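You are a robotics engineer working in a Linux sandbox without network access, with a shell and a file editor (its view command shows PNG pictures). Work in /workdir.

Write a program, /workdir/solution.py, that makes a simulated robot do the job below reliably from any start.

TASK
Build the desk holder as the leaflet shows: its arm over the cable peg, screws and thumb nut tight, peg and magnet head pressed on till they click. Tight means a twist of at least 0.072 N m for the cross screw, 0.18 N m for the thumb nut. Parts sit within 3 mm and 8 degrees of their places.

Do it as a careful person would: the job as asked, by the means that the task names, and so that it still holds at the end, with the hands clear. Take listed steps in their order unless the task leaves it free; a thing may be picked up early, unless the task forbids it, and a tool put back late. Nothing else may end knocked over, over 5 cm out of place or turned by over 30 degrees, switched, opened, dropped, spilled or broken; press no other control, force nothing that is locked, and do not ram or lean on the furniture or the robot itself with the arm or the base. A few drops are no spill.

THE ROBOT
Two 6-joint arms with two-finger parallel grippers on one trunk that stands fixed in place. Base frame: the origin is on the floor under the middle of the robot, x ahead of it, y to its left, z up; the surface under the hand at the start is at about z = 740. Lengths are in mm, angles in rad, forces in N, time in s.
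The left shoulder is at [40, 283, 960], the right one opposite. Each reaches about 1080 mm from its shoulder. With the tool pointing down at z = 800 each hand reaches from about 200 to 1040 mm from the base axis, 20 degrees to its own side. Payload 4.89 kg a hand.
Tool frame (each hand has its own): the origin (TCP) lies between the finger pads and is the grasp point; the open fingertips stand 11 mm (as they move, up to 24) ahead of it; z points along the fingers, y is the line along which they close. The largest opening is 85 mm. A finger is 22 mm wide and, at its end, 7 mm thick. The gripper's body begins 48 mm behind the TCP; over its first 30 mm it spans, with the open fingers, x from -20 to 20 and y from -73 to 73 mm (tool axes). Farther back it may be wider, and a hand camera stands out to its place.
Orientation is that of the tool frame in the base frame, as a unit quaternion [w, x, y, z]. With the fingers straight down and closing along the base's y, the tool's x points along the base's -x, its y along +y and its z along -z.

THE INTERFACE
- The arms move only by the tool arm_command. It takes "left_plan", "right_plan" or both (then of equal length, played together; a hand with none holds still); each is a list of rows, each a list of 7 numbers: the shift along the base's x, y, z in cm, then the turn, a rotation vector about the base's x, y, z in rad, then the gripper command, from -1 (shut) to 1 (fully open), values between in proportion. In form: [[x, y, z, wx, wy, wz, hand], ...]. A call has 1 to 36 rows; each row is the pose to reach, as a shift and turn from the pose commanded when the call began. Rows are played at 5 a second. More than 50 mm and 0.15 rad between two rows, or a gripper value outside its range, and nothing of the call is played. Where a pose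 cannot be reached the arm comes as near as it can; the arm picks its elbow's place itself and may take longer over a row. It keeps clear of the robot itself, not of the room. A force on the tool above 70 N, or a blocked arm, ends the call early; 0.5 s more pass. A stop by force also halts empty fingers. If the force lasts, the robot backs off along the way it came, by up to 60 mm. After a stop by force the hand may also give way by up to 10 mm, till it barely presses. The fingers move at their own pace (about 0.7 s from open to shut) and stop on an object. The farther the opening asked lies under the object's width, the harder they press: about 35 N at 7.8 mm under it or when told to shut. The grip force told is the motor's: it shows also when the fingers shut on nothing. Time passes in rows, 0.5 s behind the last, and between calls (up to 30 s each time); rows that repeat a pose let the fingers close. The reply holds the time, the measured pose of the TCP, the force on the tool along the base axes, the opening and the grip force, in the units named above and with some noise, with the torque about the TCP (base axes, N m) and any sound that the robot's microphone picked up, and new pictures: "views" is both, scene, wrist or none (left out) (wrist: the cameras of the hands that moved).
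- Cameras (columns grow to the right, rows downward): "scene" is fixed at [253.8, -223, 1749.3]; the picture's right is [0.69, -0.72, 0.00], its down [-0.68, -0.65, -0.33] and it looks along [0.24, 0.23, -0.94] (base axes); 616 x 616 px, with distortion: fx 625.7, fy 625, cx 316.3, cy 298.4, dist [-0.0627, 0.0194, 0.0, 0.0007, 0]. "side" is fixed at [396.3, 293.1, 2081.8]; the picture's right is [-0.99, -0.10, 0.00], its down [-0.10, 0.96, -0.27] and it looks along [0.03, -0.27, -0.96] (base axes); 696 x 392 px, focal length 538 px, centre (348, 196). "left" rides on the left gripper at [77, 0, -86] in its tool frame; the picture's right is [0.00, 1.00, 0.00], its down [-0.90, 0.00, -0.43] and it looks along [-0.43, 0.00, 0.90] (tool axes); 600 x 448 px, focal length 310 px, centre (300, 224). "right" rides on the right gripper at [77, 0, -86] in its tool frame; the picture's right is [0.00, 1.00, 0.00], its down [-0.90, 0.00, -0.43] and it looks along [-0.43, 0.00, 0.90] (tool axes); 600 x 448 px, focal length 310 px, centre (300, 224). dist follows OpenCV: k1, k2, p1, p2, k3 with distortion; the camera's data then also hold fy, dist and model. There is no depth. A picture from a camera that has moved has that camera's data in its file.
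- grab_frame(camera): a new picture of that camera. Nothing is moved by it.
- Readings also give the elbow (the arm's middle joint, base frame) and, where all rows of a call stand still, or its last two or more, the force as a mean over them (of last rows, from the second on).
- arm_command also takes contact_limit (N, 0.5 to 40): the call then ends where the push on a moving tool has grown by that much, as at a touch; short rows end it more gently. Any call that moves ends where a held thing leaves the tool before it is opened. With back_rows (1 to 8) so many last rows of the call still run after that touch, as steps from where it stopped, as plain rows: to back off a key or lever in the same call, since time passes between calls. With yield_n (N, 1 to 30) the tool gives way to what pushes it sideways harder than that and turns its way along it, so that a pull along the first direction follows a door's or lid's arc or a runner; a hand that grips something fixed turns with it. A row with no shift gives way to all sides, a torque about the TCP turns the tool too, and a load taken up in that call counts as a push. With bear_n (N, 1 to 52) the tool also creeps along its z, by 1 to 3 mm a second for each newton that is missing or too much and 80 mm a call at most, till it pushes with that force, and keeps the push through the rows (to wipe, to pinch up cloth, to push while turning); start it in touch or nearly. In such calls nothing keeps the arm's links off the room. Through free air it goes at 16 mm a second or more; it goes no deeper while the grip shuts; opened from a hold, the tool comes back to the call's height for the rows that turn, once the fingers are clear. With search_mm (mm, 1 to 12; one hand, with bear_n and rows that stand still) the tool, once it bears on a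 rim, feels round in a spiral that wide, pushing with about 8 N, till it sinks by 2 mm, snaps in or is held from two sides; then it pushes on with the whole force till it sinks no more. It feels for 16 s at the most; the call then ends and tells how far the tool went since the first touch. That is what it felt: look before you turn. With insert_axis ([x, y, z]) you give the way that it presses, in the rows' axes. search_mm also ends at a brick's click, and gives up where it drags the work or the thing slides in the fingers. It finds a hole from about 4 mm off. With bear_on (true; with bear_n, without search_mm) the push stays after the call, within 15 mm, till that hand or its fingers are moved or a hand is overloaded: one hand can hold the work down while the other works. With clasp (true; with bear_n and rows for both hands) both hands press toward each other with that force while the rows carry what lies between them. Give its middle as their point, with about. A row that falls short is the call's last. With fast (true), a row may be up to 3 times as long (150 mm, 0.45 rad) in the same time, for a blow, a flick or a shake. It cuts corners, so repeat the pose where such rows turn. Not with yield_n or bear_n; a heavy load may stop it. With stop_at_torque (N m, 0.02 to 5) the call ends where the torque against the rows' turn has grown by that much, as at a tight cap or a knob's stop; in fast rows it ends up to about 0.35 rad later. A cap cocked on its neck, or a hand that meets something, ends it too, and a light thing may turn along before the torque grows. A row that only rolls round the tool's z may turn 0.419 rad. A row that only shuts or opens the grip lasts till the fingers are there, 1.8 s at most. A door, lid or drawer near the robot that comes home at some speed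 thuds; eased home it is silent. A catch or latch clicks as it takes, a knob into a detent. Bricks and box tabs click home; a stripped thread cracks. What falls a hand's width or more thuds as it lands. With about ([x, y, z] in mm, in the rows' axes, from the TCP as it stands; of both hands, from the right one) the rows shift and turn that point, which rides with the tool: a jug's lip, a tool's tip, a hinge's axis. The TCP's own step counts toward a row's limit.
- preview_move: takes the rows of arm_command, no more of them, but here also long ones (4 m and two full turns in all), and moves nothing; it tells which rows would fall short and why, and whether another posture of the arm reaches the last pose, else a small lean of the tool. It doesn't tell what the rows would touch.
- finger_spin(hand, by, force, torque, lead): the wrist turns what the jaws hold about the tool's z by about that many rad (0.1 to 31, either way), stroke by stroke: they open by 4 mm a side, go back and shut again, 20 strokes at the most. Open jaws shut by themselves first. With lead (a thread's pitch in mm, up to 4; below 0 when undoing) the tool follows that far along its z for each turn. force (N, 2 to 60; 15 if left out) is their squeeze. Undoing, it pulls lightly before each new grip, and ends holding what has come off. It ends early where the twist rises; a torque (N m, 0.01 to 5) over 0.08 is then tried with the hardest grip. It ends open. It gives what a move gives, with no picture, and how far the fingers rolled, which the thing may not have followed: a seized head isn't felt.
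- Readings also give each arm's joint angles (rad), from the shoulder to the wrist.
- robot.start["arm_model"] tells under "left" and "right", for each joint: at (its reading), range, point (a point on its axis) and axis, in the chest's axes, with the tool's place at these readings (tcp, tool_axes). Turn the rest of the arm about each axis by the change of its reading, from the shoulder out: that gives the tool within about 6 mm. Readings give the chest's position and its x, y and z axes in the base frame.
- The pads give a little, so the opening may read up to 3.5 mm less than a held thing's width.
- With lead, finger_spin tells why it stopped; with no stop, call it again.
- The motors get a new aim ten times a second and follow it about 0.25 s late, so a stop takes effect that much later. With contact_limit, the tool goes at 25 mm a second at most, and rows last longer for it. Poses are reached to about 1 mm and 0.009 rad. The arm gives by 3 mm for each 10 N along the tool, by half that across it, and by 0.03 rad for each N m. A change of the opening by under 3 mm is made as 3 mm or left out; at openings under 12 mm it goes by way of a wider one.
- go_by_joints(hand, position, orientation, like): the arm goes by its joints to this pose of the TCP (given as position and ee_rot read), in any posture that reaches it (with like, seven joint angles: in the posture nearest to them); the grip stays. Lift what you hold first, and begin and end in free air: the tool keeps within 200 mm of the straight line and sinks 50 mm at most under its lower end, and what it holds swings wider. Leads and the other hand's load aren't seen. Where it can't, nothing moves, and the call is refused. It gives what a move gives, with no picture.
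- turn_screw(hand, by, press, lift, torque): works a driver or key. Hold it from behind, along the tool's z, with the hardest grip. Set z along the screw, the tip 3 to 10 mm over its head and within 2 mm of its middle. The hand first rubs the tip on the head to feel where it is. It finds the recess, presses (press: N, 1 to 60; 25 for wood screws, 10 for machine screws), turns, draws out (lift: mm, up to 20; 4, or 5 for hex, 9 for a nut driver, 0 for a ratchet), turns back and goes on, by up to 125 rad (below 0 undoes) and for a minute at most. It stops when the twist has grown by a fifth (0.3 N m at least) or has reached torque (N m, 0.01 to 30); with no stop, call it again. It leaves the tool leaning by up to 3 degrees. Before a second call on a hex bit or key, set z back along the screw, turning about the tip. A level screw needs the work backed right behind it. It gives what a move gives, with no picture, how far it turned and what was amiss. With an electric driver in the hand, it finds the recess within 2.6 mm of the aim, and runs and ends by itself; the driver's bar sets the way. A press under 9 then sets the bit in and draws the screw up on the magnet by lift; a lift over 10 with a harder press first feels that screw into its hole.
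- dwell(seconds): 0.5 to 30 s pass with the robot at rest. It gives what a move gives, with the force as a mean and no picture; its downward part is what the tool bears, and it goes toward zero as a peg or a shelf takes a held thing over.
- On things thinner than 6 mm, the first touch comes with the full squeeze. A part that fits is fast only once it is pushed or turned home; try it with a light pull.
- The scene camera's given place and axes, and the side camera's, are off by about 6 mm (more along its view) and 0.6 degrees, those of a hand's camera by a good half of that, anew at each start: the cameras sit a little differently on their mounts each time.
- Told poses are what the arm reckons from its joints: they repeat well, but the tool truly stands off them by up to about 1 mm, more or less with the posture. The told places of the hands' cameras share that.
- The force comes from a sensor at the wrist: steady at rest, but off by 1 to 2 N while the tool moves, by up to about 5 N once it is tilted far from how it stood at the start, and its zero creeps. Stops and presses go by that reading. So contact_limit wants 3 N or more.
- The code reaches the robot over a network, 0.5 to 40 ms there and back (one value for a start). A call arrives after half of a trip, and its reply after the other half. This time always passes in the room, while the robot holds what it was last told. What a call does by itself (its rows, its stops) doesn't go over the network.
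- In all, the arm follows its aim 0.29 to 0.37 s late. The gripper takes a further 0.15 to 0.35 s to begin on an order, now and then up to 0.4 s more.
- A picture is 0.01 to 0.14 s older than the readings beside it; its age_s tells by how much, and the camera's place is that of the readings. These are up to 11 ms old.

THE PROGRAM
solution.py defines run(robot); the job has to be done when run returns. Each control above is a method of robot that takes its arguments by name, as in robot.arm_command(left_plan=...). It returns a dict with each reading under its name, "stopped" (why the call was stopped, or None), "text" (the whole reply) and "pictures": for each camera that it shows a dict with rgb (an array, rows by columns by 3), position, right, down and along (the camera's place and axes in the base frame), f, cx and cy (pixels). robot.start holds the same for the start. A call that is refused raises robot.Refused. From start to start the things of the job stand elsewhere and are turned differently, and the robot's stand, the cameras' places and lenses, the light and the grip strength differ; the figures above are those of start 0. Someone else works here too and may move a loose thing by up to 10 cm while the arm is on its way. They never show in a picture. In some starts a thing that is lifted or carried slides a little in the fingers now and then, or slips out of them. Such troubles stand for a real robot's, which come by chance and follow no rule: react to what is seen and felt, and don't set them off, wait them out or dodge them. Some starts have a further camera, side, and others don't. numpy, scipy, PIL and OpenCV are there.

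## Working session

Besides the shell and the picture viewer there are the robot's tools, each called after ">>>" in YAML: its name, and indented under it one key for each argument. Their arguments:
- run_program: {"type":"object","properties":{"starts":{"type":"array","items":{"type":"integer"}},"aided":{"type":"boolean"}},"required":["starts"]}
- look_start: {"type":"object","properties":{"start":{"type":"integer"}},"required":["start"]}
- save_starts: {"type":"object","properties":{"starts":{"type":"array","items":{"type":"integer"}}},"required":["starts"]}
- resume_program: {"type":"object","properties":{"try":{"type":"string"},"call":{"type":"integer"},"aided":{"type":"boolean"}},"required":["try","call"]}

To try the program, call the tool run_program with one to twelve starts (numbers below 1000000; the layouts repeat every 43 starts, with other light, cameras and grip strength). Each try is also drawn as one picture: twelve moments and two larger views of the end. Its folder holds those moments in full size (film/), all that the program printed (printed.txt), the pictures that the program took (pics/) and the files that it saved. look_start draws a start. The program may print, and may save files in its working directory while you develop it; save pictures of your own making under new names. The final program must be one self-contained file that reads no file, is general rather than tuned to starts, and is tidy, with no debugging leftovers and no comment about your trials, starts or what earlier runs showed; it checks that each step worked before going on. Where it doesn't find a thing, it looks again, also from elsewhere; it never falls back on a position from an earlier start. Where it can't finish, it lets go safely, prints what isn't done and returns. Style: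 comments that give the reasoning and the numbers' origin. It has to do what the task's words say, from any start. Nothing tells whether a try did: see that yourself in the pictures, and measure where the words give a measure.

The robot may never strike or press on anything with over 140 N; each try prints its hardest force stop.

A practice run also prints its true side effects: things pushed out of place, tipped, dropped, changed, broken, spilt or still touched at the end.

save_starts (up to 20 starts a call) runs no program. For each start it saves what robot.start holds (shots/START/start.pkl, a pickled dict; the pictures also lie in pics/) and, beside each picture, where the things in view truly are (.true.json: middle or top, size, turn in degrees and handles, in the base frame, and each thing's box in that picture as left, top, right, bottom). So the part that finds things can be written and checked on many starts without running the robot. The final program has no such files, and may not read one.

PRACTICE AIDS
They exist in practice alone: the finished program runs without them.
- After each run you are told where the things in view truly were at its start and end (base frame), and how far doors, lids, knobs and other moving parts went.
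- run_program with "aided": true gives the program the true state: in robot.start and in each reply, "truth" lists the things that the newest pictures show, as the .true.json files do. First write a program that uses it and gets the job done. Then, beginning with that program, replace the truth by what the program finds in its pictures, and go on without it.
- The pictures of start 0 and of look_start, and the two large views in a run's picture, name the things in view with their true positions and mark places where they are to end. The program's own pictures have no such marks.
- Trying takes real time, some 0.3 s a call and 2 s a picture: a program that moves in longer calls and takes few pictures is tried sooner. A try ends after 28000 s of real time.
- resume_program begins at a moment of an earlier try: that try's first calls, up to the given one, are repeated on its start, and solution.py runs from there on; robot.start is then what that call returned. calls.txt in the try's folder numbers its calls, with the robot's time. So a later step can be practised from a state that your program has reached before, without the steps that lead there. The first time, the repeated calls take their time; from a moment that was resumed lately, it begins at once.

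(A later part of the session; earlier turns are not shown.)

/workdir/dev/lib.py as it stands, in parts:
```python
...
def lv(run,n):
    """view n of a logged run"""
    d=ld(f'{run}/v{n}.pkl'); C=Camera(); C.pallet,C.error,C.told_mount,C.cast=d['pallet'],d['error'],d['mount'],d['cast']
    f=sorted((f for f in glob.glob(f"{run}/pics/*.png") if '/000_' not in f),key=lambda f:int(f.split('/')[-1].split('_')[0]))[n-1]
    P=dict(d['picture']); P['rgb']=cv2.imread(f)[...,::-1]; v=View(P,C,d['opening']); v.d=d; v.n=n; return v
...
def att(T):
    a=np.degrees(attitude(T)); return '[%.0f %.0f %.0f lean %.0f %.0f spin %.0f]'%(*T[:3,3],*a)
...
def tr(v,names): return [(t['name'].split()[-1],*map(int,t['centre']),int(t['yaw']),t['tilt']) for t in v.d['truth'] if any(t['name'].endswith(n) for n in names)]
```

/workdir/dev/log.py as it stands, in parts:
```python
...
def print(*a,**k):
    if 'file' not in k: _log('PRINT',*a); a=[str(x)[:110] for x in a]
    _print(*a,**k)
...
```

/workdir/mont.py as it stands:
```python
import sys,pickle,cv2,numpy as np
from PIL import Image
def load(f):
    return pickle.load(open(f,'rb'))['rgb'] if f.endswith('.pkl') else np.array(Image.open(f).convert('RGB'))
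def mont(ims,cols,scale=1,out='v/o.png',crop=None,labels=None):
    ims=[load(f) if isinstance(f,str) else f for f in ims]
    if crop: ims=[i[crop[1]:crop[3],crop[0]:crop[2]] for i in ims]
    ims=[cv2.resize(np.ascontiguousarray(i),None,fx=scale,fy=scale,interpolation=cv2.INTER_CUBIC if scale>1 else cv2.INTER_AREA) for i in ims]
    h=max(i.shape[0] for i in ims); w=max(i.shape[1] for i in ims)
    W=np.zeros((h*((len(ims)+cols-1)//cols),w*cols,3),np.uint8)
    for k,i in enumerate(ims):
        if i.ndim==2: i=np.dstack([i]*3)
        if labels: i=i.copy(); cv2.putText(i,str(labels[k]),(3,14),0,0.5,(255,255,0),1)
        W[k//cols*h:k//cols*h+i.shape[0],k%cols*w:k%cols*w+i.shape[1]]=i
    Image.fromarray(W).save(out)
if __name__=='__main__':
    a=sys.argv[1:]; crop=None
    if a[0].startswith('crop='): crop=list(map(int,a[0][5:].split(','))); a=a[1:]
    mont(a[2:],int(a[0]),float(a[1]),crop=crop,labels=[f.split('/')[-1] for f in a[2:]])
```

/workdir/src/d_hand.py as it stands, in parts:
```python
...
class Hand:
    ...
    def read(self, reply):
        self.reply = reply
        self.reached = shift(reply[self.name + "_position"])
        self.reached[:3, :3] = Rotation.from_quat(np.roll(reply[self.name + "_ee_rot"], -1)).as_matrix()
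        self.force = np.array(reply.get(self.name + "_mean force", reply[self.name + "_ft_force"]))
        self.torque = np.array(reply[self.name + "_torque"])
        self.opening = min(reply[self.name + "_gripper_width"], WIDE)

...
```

View /workdir/runs/020_start36/film.png

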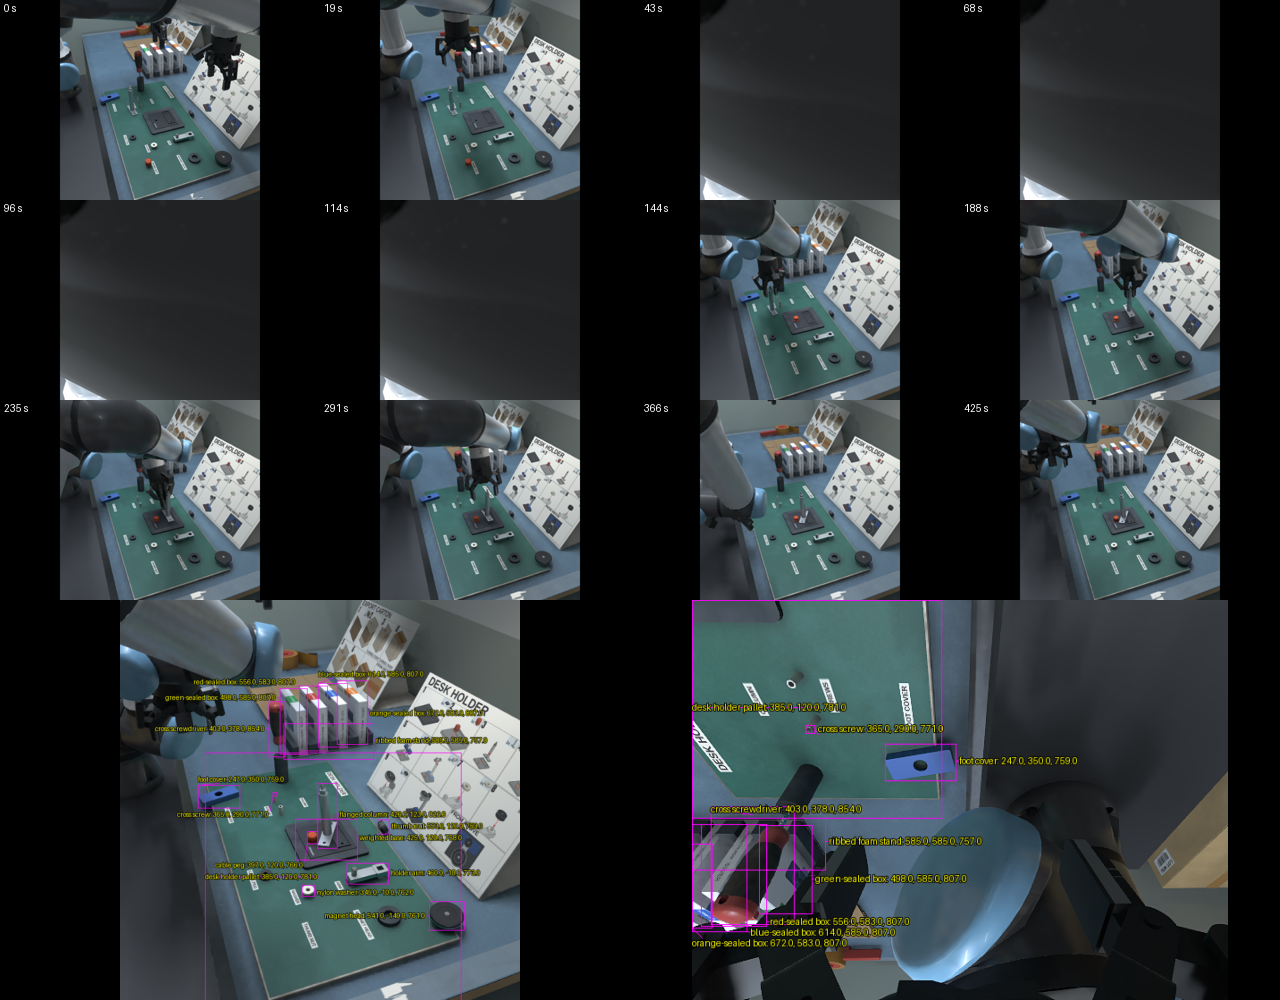

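```bash
cd /workdir && ./lg 020 36 "setting the column" 22 220 preview; cat > /tmp/a.py <<'E'
exec(open('/workdir/dev/lib.py').read())
r='runs/020_start36'
for n in range(19,36):
    v=lv(r,n); print(n,v.d['call'],att(v.tool),tr(v,['column']))
E
python3 /tmp/a.py; sed -n 125,160p runs/020_start36/calls.txt | cut -c1-120
```

```text
  114 ===== setting the column in its pocket #80 cpu 15
  124 inspect [column] -> mid(-59.9 109.3 63.0 t0.0 y6.4) s0.69 v21 true(-60 109 63 t0)
  130 plan [column] right pick[-60 109 101 lean 0 0 spin 96] put[66 -0 110 lean 0 0 spin 90] open32 grip(0, 0, 92)/16 final=1 v21
  148 pick [column] v22 (-59.5 108.9 0.0 t0.0 y5.9) w17.8
  151 check_hold v23 d [0.54 0.52 0.16] [-0.31  0.19 -0.53] fit(65.4 -1.1 25.7 t0.1 y0.7) s0.62 m322
  155 track [base [v23]] [fit(39.7 -0.5 0.0 t0.0 y0.2) s0.91 m509]
  161 lower [] -> 2.43 
  178    #110 {'bear_n': 9, 'search_mm': 4} p [451.8, 118.6, 863.5] F [-6.5, 5.1, 6.9] T -0.06 w 17.8 ['went: [2.3, -1.4, -0.4]']
  181 lower [] -> 1.64 
  189 check_hold v24 d [-0.62 -0.34  0.46] [ 0.13 -0.51 -1.94] fit(68.0 0.2 26.8 t1.0 y2.1) s0.50 m217
  194 track [base [v24]] [fit(39.9 -0.5 0.0 t0.0 y0.3) s0.91 m507]
  200 lower [] -> 0.67 
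  210 track [base [v25 v26]] [fit(39.9 -0.5 0.0 t0.0 y0.3) s0.79 m639]
  210 measure [column] -> 1.78 [fit(64.8 -0.6 10.8 t0.4 y-0.4) s0.47 m428 fit(64.9 -0.6 10.6 t0.5 y-0.4) s0.47 m428] v26 true(66 4 74 t2)
  210 ===== setting the first screw in #134 cpu 21
  216 inspect [screw] -> mid(-19.9 120.1 19.0 t0.0 y-0.0) s0.70 v28 true(-19 170 19 t0)(-19 120 19 t0)
  216 plan [screw] right pick[-24 128 44 lean -22 -12 spin 120] put[63 38 42 lean -24 -6 spin 105] open23 grip(0, 0, 12)/3 final=1 v28
  232 pick [screw] v29 (-19.9 120.0 12.0 t0.0 y120.0) w8.8
  235 check_hold v30 d [0.01 0.02 0.01] [-0. -0. -0.] fit(65.5 28.9 28.2 t0.1 y105.0) s0.46 m33
  238 track [column [v30]] [fit(40.0 0.2 0.0 t0.0 y0.3) s0.90 m468 fit(65.4 0.5 9.0 t0.0 y-0.4) s0.29 m43]
  244 lower [] -> 5.79 
  260    #162 {'bear_n': 9, 'search_mm': 4, ax} p [443.3, 165.1, 794.8] F [0.1, -1.7, 7.9] T 0.06 w 8.8 ['went: [-4.9, 6.0, -4.7]']
19 80 [14 1 97 lean 10 -17 spin 30] [('column', 325, 229, 815, -84, 0)]
20 83 [-59 66 213 lean 20 0 spin 90] [('column', 325, 229, 815, -84, 0)]
21 87 [-34 156 148 lean -10 18 spin -150] [('column', 325, 229, 815, -84, 0)]
22 92 [-61 109 164 lean 0 -0 spin 97] [('column', 325, 229, 815, -84, 0)]
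23 102 [66 -1 127 lean 0 -0 spin 90] [('column', 450, 119, 841, -89, 0)]
24 119 [66 -0 128 lean 0 -1 spin 90] [('column', 451, 122, 844, -86, 5)]
25 131 [64 -10 172 lean 21 -0 spin 90] [('column', 450, 124, 826, -90, 2)]
26 134 [67 -1 155 lean -0 -21 spin -0] [('column', 450, 124, 826, -90, 2)]
27 138 [-58 99 164 lean 10 -18 spin 30] [('column', 450, 124, 826, -90, 2)]
28 141 [-23 123 99 lean 18 10 spin 120] [('column', 450, 124, 826, -90, 2)]
29 144 [-25 128 65 lean -21 -12 spin 120] [('column', 450, 124, 826, -90, 2)]
30 154 [63 38 60 lean -24 -7 spin 105] [('column', 450, 124, 826, -90, 2)]
31 169 [62 45 119 lean -21 0 spin -90] [('column', 447, 126, 827, -88, 0)]
32 173 [76 60 97 lean 2 -1 spin 60] [('column', 447, 126, 827, -88, 0)]
33 176 [62 27 119 lean 21 0 spin 90] [('column', 447, 126, 827, -88, 0)]
34 180 [63 34 102 lean -18 -10 spin -60] [('column', 447, 126, 827, -88, 0)]
35 183 [19 36 165 lean 0 -21 spin 0] [('column', 447, 126, 827, -88, 0)]
125 198.2 s arm_command
126 199.9 s arm_command
127 201.8 s arm_command
128 204.3 s arm_command
129 204.3 s preview_move
130 206.4 s arm_command
131 206.5 s grab_frame
132 206.6 s preview_move
133 209.7 s arm_command
134 209.7 s grab_frame
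135 210.1 s preview_move
136 210.1 s preview_move
137 212.4 s arm_command
138 212.4 s grab_frame
139 212.5 s preview_move
140 215.7 s arm_command
141 215.7 s grab_frame
142 218.7 s preview_move
143 220.8 s arm_command
144 220.8 s grab_frame
145 221.9 s dwell
146 222.9 s dwell
147 224.0 s dwell
148 225.4 s arm_command
149 226.5 s arm_command
150 228.0 s arm_command
151 229.7 s arm_command
152 231.8 s arm_command
153 234.9 s arm_command
154 234.9 s grab_frame
155 236.0 s dwell
156 237.0 s dwell
157 238.0 s dwell
158 239.3 s arm_command
159 240.6 s arm_command
160 241.9 s arm_command
```

```bash
cd /workdir && for s in 3 4 7 9 10 16 18 21 22 35 36; do echo "== $s"; sed -n "/setting the column/,/first screw/p" runs/020_start$s/log.txt | grep -E "inspect|pick|check_hold|lower|search|measure|track" | cut -c7-190 | sed 's/\[column\]//; s/arm_comma //' | grep -v "^plan" ; done
```

```text
== 3
inspect  -> mid(-126.3 249.1 63.0 t0.0 y108.9) s0.67 v17 true(-127 248 63 t0)
pick  -> None v18 (-126.7 249.8 0.0 t0.0 y109.1) w17.5
check_hold v19 d [ 0.06 -0.13 -0.07] [0.29 0.05 0.18] fit(65.8 0.8 26.3 t0.2 y-0.1) s0.57 m301
track [base [v19]] -> None [fit(39.9 0.7 0.0 t0.0 y-0.1) s0.78 m464]
lower [] -> -0.32 
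track [base [v20 v21]] -> None [fit(39.7 0.5 0.0 t0.0 y-0.1) s0.78 m766]
measure  -> -0.03 [fit(65.0 0.6 9.0 t0.1 y-0.3) s0.62 m734 fit(65.0 0.6 8.9 t0.1 y-0.3) s0.62 m735] v21 true(64 1 72 t0)
== 4
inspect  -> mid(133.3 94.2 63.0 t0.0 y3.1) s0.72 v17 true(133 94 63 t0)
pick  -> None v18 (133.4 93.8 0.0 t0.0 y3.3) w17.7
check_hold v19 d [0.43 0.28 0.07] [-0.18  0.32 -0.  ] fit(64.7 0.5 26.5 t0.3 y0.2) s0.65 m378
track [base [v19]] -> None [fit(40.3 -0.2 0.0 t0.0 y0.3) s0.71 m392]
lower [] -> 2.58 
   #91 {'bear_n': 9, 'search_mm': 4} p [599.9, -30.3, 860.8] F [0.9, -0.5, 7.2] T -0.1 w 17.7 ['went: [0.2, -0.2, -3.5]']
lower [] -> -0.93 
track [base [v20 v21]] -> None [fit(40.3 -0.2 0.0 t0.0 y0.4) s0.73 m703]
measure  -> -0.04 [fit(65.3 0.1 9.0 t0.1 y0.5) s0.69 m859 fit(65.3 0.1 8.9 t0.1 y0.5) s0.69 m860] v21 true(65 0 72 t0)
== 7
inspect  -> mid(159.1 -171.7 63.0 t0.0 y171.6) s0.70 v21 true(159 -172 64 t0)
pick  -> None v22 (159.7 -171.7 0.0 t0.0 y171.2) w17.5
check_hold v23 d [ 0.11 -0.03 -0.19] [0.15 0.16 0.22] fit(65.0 -0.7 26.0 t0.3 y-179.9) s0.58 m314
track [base [v23]] -> None [fit(40.3 -0.2 0.0 t0.0 y0.4) s0.83 m501]
lower [] -> 0.50 
track [base [v24 v25]] -> None [fit(40.0 -0.1 0.0 t0.0 y0.4) s0.76 m733]
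measure  -> 0.11 [fit(64.9 -0.0 9.1 t0.0 y0.1) s0.67 m824 fit(64.9 -0.1 9.1 t0.0 y0.1) s0.67 m822] v25 true(65 0 73 t0)
== 9
inspect  -> mid(154.4 199.3 63.0 t0.0 y164.4) s0.73 v27 true(154 199 62 t0)
pick  -> None v28 (154.5 199.1 0.0 t0.0 y164.6) w18.1
check_hold v29 d [-0.18  0.3   0.22] [-0.17 -0.05 -0.14] fit(65.4 0.0 25.8 t0.0 y-179.9) s0.58 m308
track [base [v29]] -> None [fit(40.6 -0.4 0.0 t0.0 y0.4) s0.84 m482]
lower [] -> 2.92 
   #145 {'bear_n': 9, 'search_mm': 4} p [453.4, 20.7, 861.2] F [-3.4, 0.0, 8.9] T -0.11 w 18.1 ['the left tool went since the first touch: [2.3, 0.7, -3.6]']
lower [] -> -0.66 
track [base [v30 v31]] -> None [fit(40.4 0.0 0.0 t0.0 y0.4) s0.81 m785]
measure  -> -0.34 [fit(65.6 0.5 8.7 t0.0 y0.5) s0.74 m991 fit(65.6 0.5 8.6 t0.0 y0.5) s0.74 m996] v31 true(65 -0 72 t0)
== 10
inspect  -> mid(152.8 156.2 63.0 t0.0 y172.0) s0.70 v21 true(153 156 63 t0)
pick  -> None v22 (153.2 156.1 0.0 t0.0 y172.0) w17.6
check_hold v23 d [ 0.23 -0.39  0.1 ] [ 0.37  0.22 -0.12] fit(64.3 0.2 25.7 t0.6 y-179.9) s0.63 m339
track [base [v23]] -> None [fit(39.6 0.1 0.0 t0.0 y0.1) s0.79 m433]
lower [] -> 0.08 
track [base [v24 v25]] -> None [fit(39.4 0.4 0.0 t0.0 y-0.2) s0.70 m655]
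measure  -> -0.26 [fit(64.7 0.7 8.7 t0.1 y-0.1) s0.73 m960 fit(64.8 0.8 8.7 t0.1 y-0.1) s0.73 m953] v25 true(65 0 72 t0)
== 16
inspect  -> mid(38.9 146.8 63.0 t0.0 y26.7) s0.78 v17 true(39 147 63 t0)
pick  -> None v18 (39.0 146.8 0.0 t0.0 y26.4) w18.0
check_hold v19 d [-0.28  0.12  0.27] [ 0.1  -0.11 -0.04] fit(65.0 -0.2 26.5 t0.2 y0.1) s0.59 m300
track [base [v19]] -> None [fit(39.8 0.1 0.0 t0.0 y0.2) s0.93 m523]
lower [] -> -0.13 
track [base [v20 v21]] -> None [fit(39.8 0.1 0.0 t0.0 y0.3) s0.83 m706]
measure  -> -0.28 [fit(64.9 0.4 8.7 t0.0 y0.2) s0.74 m949 fit(64.9 0.4 8.7 t0.0 y0.2) s0.74 m947] v21 true(65 -0 72 t0)
== 18
inspect  -> mid(-131.8 48.2 63.0 t0.0 y2.2) s0.81 v21 true(-132 47 63 t0)
pick  -> None v22 (-131.6 48.0 0.0 t0.0 y2.0) w18.1
check_hold v23 d [ 0.8   0.03 -0.02] [ 0.03  0.52 -0.34] fit(64.9 0.1 26.1 t0.2 y0.3) s0.67 m378
track [base [v23]] -> None [fit(39.4 -0.7 0.0 t0.0 y0.1) s0.88 m487]
lower [] -> 3.50 
   #104 {'bear_n': 9, 'search_mm': 4} p [599.2, 23.4, 862.1] F [0.4, -6.6, 8.5] T 0.07 w 18.1 ['the left tool went since the first touch: [-0.5, 3.2, -2.5]']
lower [] -> 0.60 
track [base [v24 v25]] -> None [fit(39.4 -0.5 0.0 t0.0 y0.3) s0.78 m633]
measure  -> 0.00 [fit(65.0 -0.0 9.0 t0.1 y0.5) s0.73 m924 fit(65.0 0.0 9.0 t0.0 y0.6) s0.73 m927] v25 true(65 -1 72 t0)
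== 21
inspect  -> mid(148.3 -39.8 63.0 t0.0 y5.4) s0.67 v35 true(148 -40 63 t0)
pick  -> None v36 (148.5 -39.8 0.0 t0.0 y5.5) w17.6
check_hold v37 d [-0.03  0.38  0.18] [-0.18 -0.14  0.05] fit(64.7 0.8 26.6 t0.2 y0.1) s0.60 m341
track [base [v37]] -> None [fit(40.3 0.4 0.0 t0.0 y-0.2) s0.70 m387]
lower [] -> -0.29 
track [base [v38 v39]] -> None [fit(39.8 0.4 0.0 t0.0 y-0.3) s0.74 m673]
measure  -> -0.21 [fit(65.0 0.2 8.8 t0.0 y-0.4) s0.66 m831 fit(65.0 0.2 8.8 t0.0 y-0.4) s0.66 m838] v39 true(65 0 72 t0)
== 22
inspect  -> mid(-70.9 214.0 63.0 t0.0 y172.8) s0.66 v27 true(-71 214 63 t0)
pick  -> None v28 (-70.8 214.5 0.0 t0.0 y172.9) w17.7
check_hold v29 d [-0.88 -0.22 -0.09] [ 0.25 -0.34  0.21] fit(64.7 -0.5 26.1 t0.0 y179.7) s0.67 m367
track [base [v29]] -> None [fit(39.6 1.1 0.0 t0.0 y-0.2) s0.95 m449]
lower [] -> -0.65 
track [base [v30 v31]] -> None [fit(39.4 0.7 0.0 t0.0 y-0.1) s0.85 m694]
measure  -> 0.02 [fit(64.5 0.2 9.0 t0.1 y-0.4) s0.70 m829 fit(64.5 0.2 9.1 t0.1 y-0.4) s0.70 m831] v31 true(64 -0 72 t0)
== 35
inspect  -> mid(110.9 184.2 63.0 t0.0 y5.2) s0.70 v27 true(112 183 64 t0)
pick  -> None v28 (110.9 184.1 0.0 t0.0 y5.4) w17.8
check_hold v29 d [-0.17  0.42  0.22] [-0.1  -0.06 -0.04] fit(64.7 0.6 25.6 t0.1 y-0.3) s0.60 m293
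track [base [v29]] -> None [fit(39.7 0.6 0.0 t0.0 y-0.1) s0.95 m521]
lower [] -> -0.17 
track [base [v30 v31]] -> None [fit(39.6 0.5 0.0 t0.0 y-0.2) s0.80 m657]
measure  -> -0.39 [fit(65.0 0.2 8.6 t0.2 y-0.1) s0.72 m856 fit(65.1 0.2 8.7 t0.2 y-0.0) s0.72 m855] v31 true(66 -0 72 t0)
== 36
inspect  -> mid(-59.9 109.3 63.0 t0.0 y6.4) s0.69 v21 true(-60 109 63 t0)
pick  -> None v22 (-59.5 108.9 0.0 t0.0 y5.9) w17.8
check_hold v23 d [0.54 0.52 0.16] [-0.31  0.19 -0.53] fit(65.4 -1.1 25.7 t0.1 y0.7) s0.62 m322
track [base [v23]] -> None [fit(39.7 -0.5 0.0 t0.0 y0.2) s0.91 m509]
lower [] -> 2.43 
   #110 {'bear_n': 9, 'search_mm': 4} p [451.8, 118.6, 863.5] F [-6.5, 5.1, 6.9] T -0.06 w 17.8 ['went: [2.3, -1.4, -0.4]']
lower [] -> 1.64 
check_hold v24 d [-0.62 -0.34  0.46] [ 0.13 -0.51 -1.94] fit(68.0 0.2 26.8 t1.0 y2.1) s0.50 m217
track [base [v24]] -> None [fit(39.9 -0.5 0.0 t0.0 y0.3) s0.91 m507]
lower [] -> 0.67 
track [base [v25 v26]] -> None [fit(39.9 -0.5 0.0 t0.0 y0.3) s0.79 m639]
measure  -> 1.78 [fit(64.8 -0.6 10.8 t0.4 y-0.4) s0.47 m428 fit(64.9 -0.6 10.6 t0.5 y-0.4) s0.47 m428] v26 true(66 4 74 t2)
```

```bash
cd /workdir && ls dev; grep -v preview runs/020_start36/log.txt | sed -n '/  366/,$p' | head -8 | cut -c1-520; echo; grep -v preview runs/020_start35/log.txt | grep -B6 -A3 "fell short" | cut -c1-420 | grep -v -E "home_in|feel"; for s in 3 4 7 9 10 16 17 18 21 22 35 36; do grep -h "preview" runs/020_start$s/log.txt | sed -E 's/.*preview (\w+):.*\(row [0-9]+: ([^;]*);.*/\1 \2/' | sort | uniq -c | tr '\n' ';'; echo " <- $s"; done
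```

```text
base.py
cal.py
cal11.npy
e1.py
e2.py
e3.py
e3h.py
e4.py
e5.py
ed.py
geo.py
heights.py
holds.py
inj.py
lib.py
log.py
mc.py
meas.py
x1.py
  366 inspect [screw] -> None v49 true(-19 170 19 t0)(63 28 16 t16)
  374    #460 arm_comma {'fast': True} p [191.8, 219.4, 997.5] F [-0.4, 1.3, -0.4] T -0.03 w 85.0 ['right hand out of reach, approached as far as the arm can: row 1 (row 1: the arm would meet the other arm; short by 7.0 mm and 0.0 rad)']
  374 PRINT Starting over with setting the first screw in: the hand fell short of its aim
  380    #562 arm_comma {'fast': True} p [191.9, 220.0, 994.9] F [-0.8, 1.5, -0.5] T -0.04 w 85.0 ['right hand out of reach, approached as far as the arm can: row 1 (row 1: the arm would meet the other arm; short by 9.0 mm and 0.0 rad)']
  380 PRINT Starting over with setting the first screw in: the hand fell short of its aim
  386    #664 arm_comma {'fast': True} p [192.7, 219.6, 995.7] F [-0.9, 1.2, -1.1] T -0.05 w 85.0 ['right hand out of reach, approached as far as the arm can: row 1 (row 1: the arm would meet the other arm; short by 8.0 mm and 0.0 rad)']
  386 PRINT Starting over with setting the first screw in: the hand fell short of its aim
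  392    #766 arm_comma {'fast': True} p [192.9, 219.6, 995.8] F [-0.5, 1.6, -0.9] T -0.03 w 85.0 ['right hand out of reach, approached as far as the arm can: row 1 (row 1: the arm would meet the other arm; short by 9.0 mm and 0.0 rad)']

   65 inspect [cable peg] -> mid(-182.2 29.2 -2.2 t89.4 y-176.9) s0.62 v15 true(-182 29 -1 t90)
   71 plan [cable peg] -> plan right pick[-201 29 17 lean -0 -34 spin 179] put[-136 -101 31 lean -28 -48 spin -30] open34 grip(0, 0, 18)/1.5 final=0 v15
  104 pick [cable peg] -> None v16 (-170.3 29.0 -2.3 t89.4 y-176.9) w19.6
  114    #414 arm_comma {} p [290.7, -16.7, 813.9] F [-0.2, 0.5, 0.7] T 0.02 w 19.6 ["right hand out of reach, approached as far as the arm can: row 9 (row 9: the arm would meet the robot's body; short by 4.0 mm and 0.087 rad)"]
  114 !! set_down Retry the hand fell short of its aim v16 
  114 PRINT Starting over with pressing in the cable peg: the hand fell short of its aim
  121 check_hold v17 d [-0.17  0.01  0.04] [ 0.    0.03 -0.  ] fit(-102.6 -211.7 19.2 t16.6 y-46.4) s0.67 m157
 <- 3
 <- 4
 <- 7
      1  1379    preview left hand would fall short: row 1 (row 1: the arm would meet the other arm; short by 36.0 mm and 0.017 rad; no clear posture reach;      1  1379    preview left hand would fall short: row 1 (row 1: the arm would meet the other arm; short by 48.0 mm and 0.017 rad; no clear posture reach;      1  1379    preview left hand would fall short: row 1 (row 1: the arm would meet the other arm; short by 85.0 mm and 0.052 rad; no clear posture reach;      1  1379    preview left hand would fall short: row 1 (row 1: the arm would meet the other arm; short by 96.0 mm and 0.105 rad; no clear posture reach;      6  1384    preview left hand would fall short: row 1, 2, 3 (row 1: the arm would meet the other arm; short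 by 10.0 mm and 0.105 rad; another posture ;     10  1384    preview left hand would fall short: row 1, 2, 3 (row 1: the arm would meet the other arm; short by 12.0 mm and 0.175 rad; another posture ;     11  1384    preview left hand would fall short: row 1, 2, 3 (row 1: the arm would meet the other arm; short by 6.0 mm and 0.105 rad; another posture o;     11  1384    preview left hand would fall short: row 2, 3, 4 (row 2: the arm would meet the other arm; short by 11.0 mm and 0.244 rad; another posture ;      4  1384    preview left hand would fall short: row 2, 3, 4 (row 2: the arm would meet the other arm; short by 13.0 mm and 0.489 rad; another posture ;     11  1384    preview left hand would fall short: row 2, 3, 4 (row 2: the arm would meet the other arm; short by 14.0 mm and 0.349 rad; another posture ;      1  1384    preview left hand would fall short: row 2, 3, 4 (row 2: the arm would meet the other arm; short by 17.0 mm and 0.733 rad; another posture ;      2  1384    preview left hand would fall short: row 2, 3, 4 (row 2: the arm would meet the other arm; short by 8.0 mm and 0.279 rad; another posture o;      4  1384    preview left hand would fall short: row 2, 3, 4, 5 (row 2: the arm would meet the other arm; short by 13.0 mm and 0.489 rad; another postu;      7  1384    preview left hand would fall short: row 2, 3, 4, 5 (row 2: the arm would meet the other arm; short by 17.0 mm and 0.733 rad; another postu;      7  1384    preview left hand would fall short: row 2, 3, 4, 5 (row 2: the arm would meet the other arm; short by 8.0 mm and 0.279 rad; another postur;      7  1384    preview left hand would fall short: row 2, 3, 4, 5, 6 (row 2: the arm would meet the other arm; short by 1.0 mm and 0.07 rad; another post;      7  1384    preview left hand would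 fall short: row 2, 3, 4, 5, 6 (row 2: the arm would meet the other arm; short by 4.0 mm and 0.227 rad; another pos;      6  1384    preview left hand would fall short: row 2, 3, 4, 5, 6 (row 2: the arm would meet the other arm; short by 7.0 mm and 0.367 rad; another pos;      3  1384    preview left hand would fall short: row 2, 3, 4, 5, 6 (row 2: the arm would meet the other arm; short by 9.0 mm and 0.541 rad; another pos;     10  1384    preview left hand would fall short: row 4 (row 4: the arm would meet the other arm; short by 26.0 mm and 0.0 rad; another posture of the a; <- 9
 <- 10
 <- 16
      1   110    preview right hand would fall short: row 2 (row 2: the arm would meet the other arm; short by 23.0 mm and 0.244 rad; no clear posture reac;      1   118    preview right hand would fall short: row 1, 2, 3, 4 (row 1: the arm would meet the other arm; short by 5.0 mm and 0.087 rad; another postu;      3   118    preview right hand would fall short: row 1, 2, 3, 4, 5, 6 (row 1: the arm would meet the other arm; short by 4.0 mm and 0.052 rad; another;      2   118    preview right hand would fall short: row 1, 2, 3, 4, 5, 6 (row 1: the arm would meet the other arm; short by 5.0 mm and 0.087 rad; another;      6   118    preview right hand would fall short: row 1, 2, 3, 4, 5, 6, 7, 8 (row 1: the arm would meet the other arm; short by 4.0 mm and 0.052 rad; n;      1   118    preview right hand would fall short: row 1, 2, 3, 4, 5, 6, 7, 8 (row 1: the arm would meet the other arm; short by 5.0 mm and 0.087 rad; a;      4   118    preview right hand would fall short: row 1, 2, 3, 4, 5, 6, 7, 8 (row 1: the arm would meet the other arm; short by 5.0 mm and 0.087 rad; n;      5   118    preview right hand would fall short: row 2, 3, 4, 5 (row 2: the arm would meet the other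 arm; short by 14.0 mm and 0.279 rad; another post;      3   118    preview right hand would fall short: row 2, 3, 4, 5 (row 2: the arm would meet the other arm; short by 15.0 mm and 0.279 rad; another post;     35   118    preview right hand would fall short: row 2, 3, 4, 5 (row 2: the arm would meet the other arm; short by 16.0 mm and 0.297 rad; another post;      4   118    preview right hand would fall short: row 2, 3, 4, 5 (row 2: the arm would meet the other arm; short by 22.0 mm and 0.489 rad; another post;      6   118    preview right hand would fall short: row 2, 3, 4, 5 (row 2: the arm would meet the other arm; short by 23.0 mm and 0.489 rad; another post;     17   118    preview right hand would fall short: row 2, 3, 4, 5 (row 2: the arm would meet the other arm; short by 26.0 mm and 0.681 rad; another post;      2   118    preview right hand would fall short: row 2, 3, 4, 5 (row 2: the arm would meet the other arm; short by 28.0 mm and 0.698 rad; another post;     25   118    preview right hand would fall short: row 2, 3, 4, 5 (row 2: the arm would meet the other arm; short by 29.0 mm and 0.698 rad; another post;      3   118    preview right hand would fall short: row 2, 3, 4, 5, 6 (row 2: the arm would meet the other arm; short by 14.0 mm and 0.279 rad; another p;      2   118    preview right hand would fall short: row 2, 3, 4, 5, 6 (row 2: the arm would meet the other arm; short by 15.0 mm and 0.279 rad; another p;     10   118    preview right hand would fall short: row 2, 3, 4, 5, 6 (row 2: the arm would meet the other arm; short by 16.0 mm and 0.297 rad; another p;      1   118    preview right hand would fall short: row 2, 3, 4, 5, 6 (row 2: the arm would meet the other arm; short by 22.0 mm and 0.489 rad; another p;      1   118    preview right hand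 would fall short: row 2, 3, 4, 5, 6 (row 2: the arm would meet the other arm; short by 23.0 mm and 0.489 rad; another p;     10   118    preview right hand would fall short: row 2, 3, 4, 5, 6 (row 2: the arm would meet the other arm; short by 26.0 mm and 0.681 rad; another p;      2   118    preview right hand would fall short: row 2, 3, 4, 5, 6 (row 2: the arm would meet the other arm; short by 28.0 mm and 0.698 rad; another p;     22   118    preview right hand would fall short: row 2, 3, 4, 5, 6 (row 2: the arm would meet the other arm; short by 29.0 mm and 0.698 rad; another p;      4   118    preview right hand would fall short: row 2, 3, 4, 5, 6 (row 2: the arm would meet the other arm; short by 8.0 mm and 0.367 rad; another po;     30   118    preview right hand would fall short: row 2, 3, 4, 5, 6 (row 2: the arm would meet the other arm; short by 9.0 mm and 0.401 rad; another po;      2   118    preview right hand would fall short: row 2, 3, 4, 5, 6, 7 (row 2: the arm would meet the other arm; short by 16.0 mm and 0.297 rad; anothe;      1   118    preview right hand would fall short: row 2, 3, 4, 5, 6, 7 (row 2: the arm would meet the other arm; short by 2.0 mm and 0.087 rad; another;      1   118    preview right hand would fall short: row 2, 3, 4, 5, 6, 7 (row 2: the arm would meet the other arm; short by 26.0 mm and 0.681 rad; anothe;      1   118    preview right hand would fall short: row 2, 3, 4, 5, 6, 7 (row 2: the arm would meet the other arm; short by 3.0 mm and 0.122 rad; another;      7   118    preview right hand would fall short: row 2, 3, 4, 5, 6, 7 (row 2: the arm would meet the other arm; short by 8.0 mm and 0.367 rad; another;     16   118    preview right hand would fall short: row 2, 3, 4, 5, 6, 7 (row 2: the arm would meet the other arm; short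 by 9.0 mm and 0.401 rad; another;      2   118    preview right hand would fall short: row 2, 3, 4, 5, 6, 7, 8 (row 2: the arm would meet the other arm; short by 61.0 mm and 0.0 rad; no cl;      3   118    preview right hand would fall short: row 2, 3, 4, 5, 6, 7, 8 (row 2: the arm would meet the other arm; short by 68.0 mm and 0.0 rad; no cl;      2   118    preview right hand would fall short: row 2, 3, 4, 5, 6, 7, 8 (row 2: the arm would meet the other arm; short by 8.0 mm and 0.367 rad; anot;      6   118    preview right hand would fall short: row 2, 3, 4, 5, 6, 7, 8, 9 (row 2: the arm would meet the other arm; short by 14.0 mm and 0.279 rad; ;      2   118    preview right hand would fall short: row 2, 3, 4, 5, 6, 7, 8, 9 (row 2: the arm would meet the other arm; short by 15.0 mm and 0.279 rad; ;     10   118    preview right hand would fall short: row 2, 3, 4, 5, 6, 7, 8, 9 (row 2: the arm would meet the other arm; short by 16.0 mm and 0.297 rad; ;      2   118    preview right hand would fall short: row 2, 3, 4, 5, 6, 7, 8, 9 (row 2: the arm would meet the other arm; short by 22.0 mm and 0.489 rad; ;      2   118    preview right hand would fall short: row 2, 3, 4, 5, 6, 7, 8, 9 (row 2: the arm would meet the other arm; short by 23.0 mm and 0.489 rad; ;      7   118    preview right hand would fall short: row 2, 3, 4, 5, 6, 7, 8, 9 (row 2: the arm would meet the other arm; short by 26.0 mm and 0.681 rad; ;      2   118    preview right hand would fall short: row 2, 3, 4, 5, 6, 7, 8, 9 (row 2: the arm would meet the other arm; short by 29.0 mm and 0.698 rad; ;      3   118    preview right hand would fall short: row 2, 3, 4, 5, 6, 7, 8, 9 (row 2: the arm would meet the other arm; short by 8.0 mm and 0.367 rad; a;      2   118    preview right hand would fall short: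 row 2, 3, 4, 5, 6, 7, 8, 9, 10 (row 2: the arm would meet the other arm; short by 16.0 mm and 0.297 r;      3   118    preview right hand would fall short: row 2, 3, 4, 5, 6, 7, 8, 9, 10 (row 2: the arm would meet the other arm; short by 26.0 mm and 0.681 r;      3   118    preview right hand would fall short: row 2, 3, 4, 5, 6, 7, 8, 9, 10 (row 2: the arm would meet the other arm; short by 8.0 mm and 0.367 ra;      1   118    preview right hand would fall short: row 2, 3, 4, 5, 6, 7, 8, 9, 10, 11 (row 2: the arm would meet the other arm; short by 8.0 mm and 0.36;      1   118    preview right hand would fall short: row 3, 4, 5, 6 (row 3: the arm would meet the other arm; short by 14.0 mm and 0.611 rad; another post;      1   118    preview right hand would fall short: row 3, 4, 5, 6 (row 3: the arm would meet the other arm; short by 15.0 mm and 0.611 rad; another post;     25   118    preview right hand would fall short: row 3, 4, 5, 6 (row 3: the arm would meet the other arm; short by 15.0 mm and 0.646 rad; another post;      1   118    preview right hand would fall short: row 3, 4, 5, 6 (row 3: the arm would meet the other arm; short by 17.0 mm and 0.768 rad; another post;     41   118    preview right hand would fall short: row 3, 4, 5, 6 (row 3: the arm would meet the other arm; short by 18.0 mm and 0.785 rad; another post;      1   118    preview right hand would fall short: row 3, 4, 5, 6, 7 (row 3: the arm would meet the other arm; short by 14.0 mm and 0.611 rad; another p;      3   118    preview right hand would fall short: row 3, 4, 5, 6, 7 (row 3: the arm would meet the other arm; short by 15.0 mm and 0.646 rad; another p;      3   118    preview right hand would fall short: row 3, 4, 5, 6, 7 (row 3: the arm would meet the other arm; short by 17.0 mm and 0.768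 rad; another p;      1   118    preview right hand would fall short: row 3, 4, 5, 6, 7 (row 3: the arm would meet the other arm; short by 18.0 mm and 0.768 rad; another p;      9   118    preview right hand would fall short: row 3, 4, 5, 6, 7 (row 3: the arm would meet the other arm; short by 18.0 mm and 0.785 rad; another p;      2   118    preview right hand would fall short: row 3, 4, 5, 6, 7, 8 (row 3: the arm would meet the other arm; short by 17.0 mm and 0.768 rad; anothe;      1   118    preview right hand would fall short: row 3, 4, 5, 6, 7, 8 (row 3: the arm would meet the other arm; short by 18.0 mm and 0.768 rad; anothe;      1   118    preview right hand would fall short: row 3, 4, 5, 6, 7, 8, 9 (row 3: the arm would meet the other arm; short by 17.0 mm and 0.768 rad; ano;      4   118    preview right hand would fall short: row 3, 4, 5, 6, 7, 8, 9 (row 3: the arm would meet the other arm; short by 18.0 mm and 0.785 rad; ano;      2   118    preview right hand would fall short: row 3, 4, 5, 6, 7, 8, 9, 10 (row 3: the arm would meet the other arm; short by 10.0 mm and 0.401 rad;;      2   118    preview right hand would fall short: row 3, 4, 5, 6, 7, 8, 9, 10 (row ...
< truncated lines 41-47 >
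... no clear postur;      1   406    preview right hand would fall short: row 1, 2, 3 (row 1: the arm would meet the other arm; short by 56.0 mm and 0.82 rad; no clear posture;      1   406    preview right hand would fall short: row 1, 2, 3 (row 1: the arm would meet the other arm; short by 56.0 mm and 1.03 rad; no clear posture;      1   406    preview right hand would fall short: row 1, 2, 3 (row 1: the arm would meet the other arm; short by 58.0 mm and 0.82 rad; no clear posture;      1   406    preview right hand would fall short: row 1, 2, 3 (row 1: the arm would meet the other arm; short by 58.0 mm and 1.012 rad; no clear postur;      1   410    preview right hand would fall short: row 1 (row 1: the arm would meet the other arm; short by 109.0 mm and 0.314 rad; no clear posture rea;      2   410    preview right hand would fall short: row 1 (row 1: the arm would meet the other arm; short by 110.0 mm and 0.611 rad; no clear posture rea;      1   410    preview right hand would fall short: row 1 (row 1: the arm would meet the other arm; short by 113.0 mm and 1.03 rad; no clear posture reac;      1   410    preview right hand would fall short: row 1 (row 1: the arm would meet the other arm; short by 114.0 mm and 1.065 rad; no clear posture rea;      1   410    preview right hand would fall short: row 1 (row 1: the arm would meet the other arm; short by 114.0 mm and 1.1 rad; no clear posture reach;      1   410    preview right hand would fall short: row 1 (row 1: the arm would meet the other arm; short by 122.0 mm and 0.0 rad; no clear posture reach;      1   410    preview right hand would fall short: row 1 (row 1: the arm would meet the other arm; short by 127.0 mm and 0.506 rad; no clear posture rea;      1   410    preview right hand would fall short: row 1 (row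 1: the arm would meet the other arm; short by 127.0 mm and 0.541 rad; no clear posture rea;      1   410    preview right hand would fall short: row 1 (row 1: the arm would meet the other arm; short by 139.0 mm and 1.03 rad; no clear posture reac;      1   410    preview right hand would fall short: row 1 (row 1: the arm would meet the other arm; short by 140.0 mm and 1.065 rad; no clear posture rea;      2   410    preview right hand would fall short: row 1 (row 1: the arm would meet the other arm; short by 147.0 mm and 1.1 rad; no clear posture reach;      1   410    preview right hand would fall short: row 1 (row 1: the arm would meet the other arm; short by 148.0 mm and 0.314 rad; no clear posture rea;      2   410    preview right hand would fall short: row 1 (row 1: the arm would meet the other arm; short by 148.0 mm and 0.611 rad; no clear posture rea;      1   410    preview right hand would fall short: row 1 (row 1: the arm would meet the other arm; short by 72.0 mm and 0.0 rad; no clear posture reache;      1   410    preview right hand would fall short: row 1 (row 1: the arm would meet the other arm; short by 84.0 mm and 0.506 rad; no clear posture reac;      1   410    preview right hand would fall short: row 1 (row 1: the arm would meet the other arm; short by 86.0 mm and 0.541 rad; no clear posture reac;      1   410    preview right hand would fall short: row 1, 2 (row 1: the arm would meet the other arm; short by 47.0 mm and 0.681 rad; no clear posture r;      1   410    preview right hand would fall short: row 1, 2 (row 1: the arm would meet the other arm; short by 69.0 mm and 0.75 rad; no clear posture re;      1   410    preview right hand would fall short: row 1, 2 (row 1: the arm would meet the other arm; short by 72.0 mm and 0.803 rad; another posture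 of;      1   410    preview right hand would fall short: row 1, 2 (row 1: the arm would meet the other arm; short by 72.0 mm and 0.803 rad; no clear posture r;      1   410    preview right hand would fall short: row 1, 2 (row 1: the arm would meet the other arm; short by 72.0 mm and 1.065 rad; no clear posture r;      1   410    preview right hand would fall short: row 1, 2 (row 1: the arm would meet the other arm; short by 73.0 mm and 0.803 rad; no clear posture r;      1   410    preview right hand would fall short: row 1, 2 (row 1: the arm would meet the other arm; short by 76.0 mm and 0.785 rad; no clear posture r;      1   410    preview right hand would fall short: row 1, 2 (row 1: the arm would meet the other arm; short by 78.0 mm and 0.803 rad; no clear posture r;      1   410    preview right hand would fall short: row 1, 2 (row 1: the arm would meet the other arm; short by 80.0 mm and 0.995 rad; no clear posture r;      1   410    preview right hand would fall short: row 1, 2 (row 1: the arm would meet the other arm; short by 85.0 mm and 1.065 rad; no clear posture r;      1   410    preview right hand would fall short: row 1, 2, 3 (row 1: the arm would meet the other arm; short by 47.0 mm and 0.873 rad; no clear postur;      1   410    preview right hand would fall short: row 1, 2, 3 (row 1: the arm would meet the other arm; short by 47.0 mm and 1.065 rad; no clear postur;      1   412    preview right hand would fall short: row 1 (row 1: the arm would meet the other arm; short by 106.0 mm and 0.977 rad; no clear posture rea;      1   412    preview right hand would fall short: row 1 (row 1: the arm would meet the other arm; short by 106.0 mm and 0.995 rad; no clear posture rea;      1   412    preview right hand would fall short: row 1 (row 1: the arm would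 meet the other arm; short by 109.0 mm and 0.995 rad; no clear posture rea;      1   412    preview right hand would fall short: row 1 (row 1: the arm would meet the other arm; short by 110.0 mm and 0.576 rad; no clear posture rea;      1   412    preview right hand would fall short: row 1 (row 1: the arm would meet the other arm; short by 112.0 mm and 0.593 rad; no clear posture rea;      1   412    preview right hand would fall short: row 1 (row 1: the arm would meet the other arm; short by 115.0 mm and 1.065 rad; no clear posture rea;      1   412    preview right hand would fall short: row 1 (row 1: the arm would meet the other arm; short by 123.0 mm and 0.454 rad; no clear posture rea;      1   412    preview right hand would fall short: row 1 (row 1: the arm would meet the other arm; short by 128.0 mm and 0.0 rad; no clear posture reach;      1   412    preview right hand would fall short: row 1 (row 1: the arm would meet the other arm; short by 129.0 mm and 0.908 rad; no clear posture rea;      1   412    preview right hand would fall short: row 1 (row 1: the arm would meet the other arm; short by 135.0 mm and 0.506 rad; no clear posture rea;      1   412    preview right hand would fall short: row 1 (row 1: the arm would meet the other arm; short by 144.0 mm and 0.995 rad; no clear posture rea;      1   412    preview right hand would fall short: row 1 (row 1: the arm would meet the other arm; short by 145.0 mm and 0.995 rad; no clear posture rea;      1   412    preview right hand would fall short: row 1 (row 1: the arm would meet the other arm; short by 152.0 mm and 0.576 rad; no clear posture rea;      1   412    preview right hand would fall short: row 1 (row 1: the arm would meet the other arm; short by 155.0 mm and 1.065 rad; no clear posture rea;      1   412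    preview right hand would fall short: row 1 (row 1: the arm would meet the other arm; short by 157.0 mm and 0.314 rad; no clear posture rea;      1   412    preview right hand would fall short: row 1 (row 1: the arm would meet the other arm; short by 158.0 mm and 0.593 rad; no clear posture rea;      1   412    preview right hand would fall short: row 1 (row 1: the arm would meet the other arm; short by 170.0 mm and 0.942 rad; no clear posture rea;      1   412    preview right hand would fall short: row 1 (row 1: the arm would meet the other arm; short by 172.0 mm and 0.489 rad; no clear posture rea;      1   412    preview right hand would fall short: row 1 (row 1: the arm would meet the other arm; short by 178.0 mm and 0.0 rad; no clear posture reach;      1   412    preview right hand would fall short: row 1 (row 1: the arm would meet the other arm; short by 181.0 mm and 0.506 rad; no clear posture rea;      1   412    preview right hand would fall short: row 1 (row 1: the arm would meet the other arm; short by 182.0 mm and 0.995 rad; no clear posture rea;      1   412    preview right hand would fall short: row 1 (row 1: the arm would meet the other arm; short by 186.0 mm and 1.012 rad; no clear posture rea;      1   412    preview right hand would fall short: row 1 (row 1: the arm would meet the other arm; short by 193.0 mm and 0.576 rad; no clear posture rea;      1   412    preview right hand would fall short: row 1 (row 1: the arm would meet the other arm; short by 196.0 mm and 1.065 rad; no clear posture rea;      1   412    preview right hand would fall short: row 1 (row 1: the arm would meet the other arm; short by 200.0 mm and 0.297 rad; no clear posture rea;      1   412    preview right hand would fall short: row 1 (row 1: the arm would meet the other arm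; short by 200.0 mm and 0.593 rad; no clear posture rea;      1   412    preview right hand would fall short: row 1 (row 1: the arm would meet the other arm; short by 68.0 mm and 0.401 rad; no clear posture reac;      1   412    preview right hand would fall short: row 1 (row 1: the arm would meet the other arm; short by 69.0 mm and 0.0 rad; no clear posture reache;      1   412    preview right hand would fall short: row 1 (row 1: the arm would meet the other arm; short by 85.0 mm and 0.506 rad; no clear posture reac;      1   412    preview right hand would fall short: row 1 (row 1: the arm would meet the other arm; short by 87.0 mm and 0.803 rad; no clear posture reac;      1   412    preview right hand would fall short: row 1, 2 (row 1: the arm would meet the other arm; short by 45.0 mm and 0.593 rad; no clear posture r;      1   412    preview right hand would fall short: row 1, 2 (row 1: the arm would meet the other arm; short by 45.0 mm and 0.785 rad; no clear posture r;      1   412    preview right hand would fall short: row 1, 2 (row 1: the arm would meet the other arm; short by 47.0 mm and 0.541 rad; no clear posture r;      1   412    preview right hand would fall short: row 1, 2 (row 1: the arm would meet the other arm; short by 56.0 mm and 0.768 rad; no clear posture r;      1   412    preview right hand would fall short: row 1, 2 (row 1: the arm would meet the other arm; short by 57.0 mm and 0.75 rad; no clear posture re;      1   412    preview right hand would fall short: row 1, 2 (row 1: the arm would meet the other arm; short by 59.0 mm and 1.012 rad; no clear posture r;      1   412    preview right hand would fall short: row 1, 2 (row 1: the arm would meet the other arm; short by 60.0 mm and 0.838 rad; no clear posture r;      1   412    preview right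 hand would fall short: row 1, 2 (row 1: the arm would meet the other arm; short by 61.0 mm and 0.611 rad; no clear posture r;      1   412    preview right hand would fall short: row 1, 2 (row 1: the arm would meet the other arm; short by 61.0 mm and 0.803 rad; no clear posture r;      1   412    preview right hand would fall short: row 1, 2 (row 1: the arm would meet the other arm; short by 62.0 mm and 0.646 rad; no clear posture r;      1   412    preview right hand would fall short: row 1, 2 (row 1: the arm would meet the other arm; short by 66.0 mm and 0.75 rad; no clear posture re;      1   412    preview right hand would fall short: row 1, 2 (row 1: the arm would meet the other arm; short by 66.0 mm and 0.855 rad; no clear posture r;      1   412    preview right hand would fall short: row 1, 2 (row 1: the arm would meet the other arm; short by 72.0 mm and 1.012 rad; no clear posture r;      1   412    preview right hand would fall short: row 1, 2 (row 1: the arm would meet the other arm; short by 74.0 mm and 0.75 rad; no clear posture re;      1   412    preview right hand would fall short: row 1, 2 (row 1: the arm would meet the other arm; short by 75.0 mm and 0.75 rad; no clear posture re;      1   412    preview right hand would fall short: row 1, 2 (row 1: the arm would meet the other arm; short by 75.0 mm and 0.768 rad; no clear posture r;      1   412    preview right hand would fall short: row 1, 2 (row 1: the arm would meet the other arm; short by 76.0 mm and 0.646 rad; no clear posture r;      2   412    preview right hand would fall short: row 1, 2 (row 1: the arm would meet the other arm; short by 76.0 mm and 0.873 rad; no clear posture r;      1   412    preview right hand would fall short: row 1, 2 (row 1: the arm would meet the other arm; short by 77.0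 mm and 1.012 rad; no clear posture r;      1   412    preview right hand would fall short: row 1, 2 (row 1: the arm would meet the other arm; short by 79.0 mm and 1.012 rad; no clear posture r;      1   412    preview right hand would fall short: row 1, 2 (row 1: the arm would meet the other arm; short by 81.0 mm and 0.681 rad; no clear posture r;      1   412    preview right hand would fall short: row 1, 2 (row 1: the arm would meet the other arm; short by 88.0 mm and 0.75 rad; no clear posture re;      2   412    preview right hand would fall short: row 1, 2 (row 1: the arm would meet the other arm; short by 88.0 mm and 0.995 rad; no clear posture r;      1   412    preview right hand would fall short: row 1, 2 (row 1: the arm would meet the other arm; short by 91.0 mm and 0.75 rad; no clear posture re;      1   412    preview right hand would fall short: row 1, 2, 3 (row 1: the arm would meet the other arm; short by 39.0 mm and 0.838 rad; no clear postur;      1   412    preview right hand would fall short: row 1, 2, 3 (row 1: the arm would meet the other arm; short by 40.0 mm and 1.012 rad; no clear postur;      1   412    preview right hand would fall short: row 1, 2, 3 (row 1: the arm would meet the other arm; short by 46.0 mm and 0.82 rad; no clear posture;      1   412    preview right hand would fall short: row 1, 2, 3 (row 1: the arm would meet the other arm; short by 46.0 mm and 0.995 rad; no clear postur;      1   412    preview right hand would fall short: row 1, 2, 3 (row 1: the arm would meet the other arm; short by 54.0 mm and 0.838 rad; no clear postur;      1   412    preview right hand would fall short: row 1, 2, 3 (row 1: the arm would meet the other arm; short by 55.0 mm and 0.82 rad; no clear posture;      1   412    preview right hand would fall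 short: row 1, 2, 3 (row 1: the arm would meet the other arm; short by 55.0 mm and 0.977 rad; no clear postur;      1   412    preview right hand would fall short: row 1, 2, 3 (row 1: the arm would meet the other arm; short by 56.0 mm and 1.03 rad; no clear posture;      1   412    preview right hand would fall short: row 1, 2, 3 (row 1: the arm would meet the other arm; short by 58.0 mm and 0.82 rad; no clear posture;      1   412    preview right hand would fall short: row 1, 2, 3 (row 1: the arm would meet the other arm; short by 58.0 mm and 1.012 rad; no clear postur; <- 36
```

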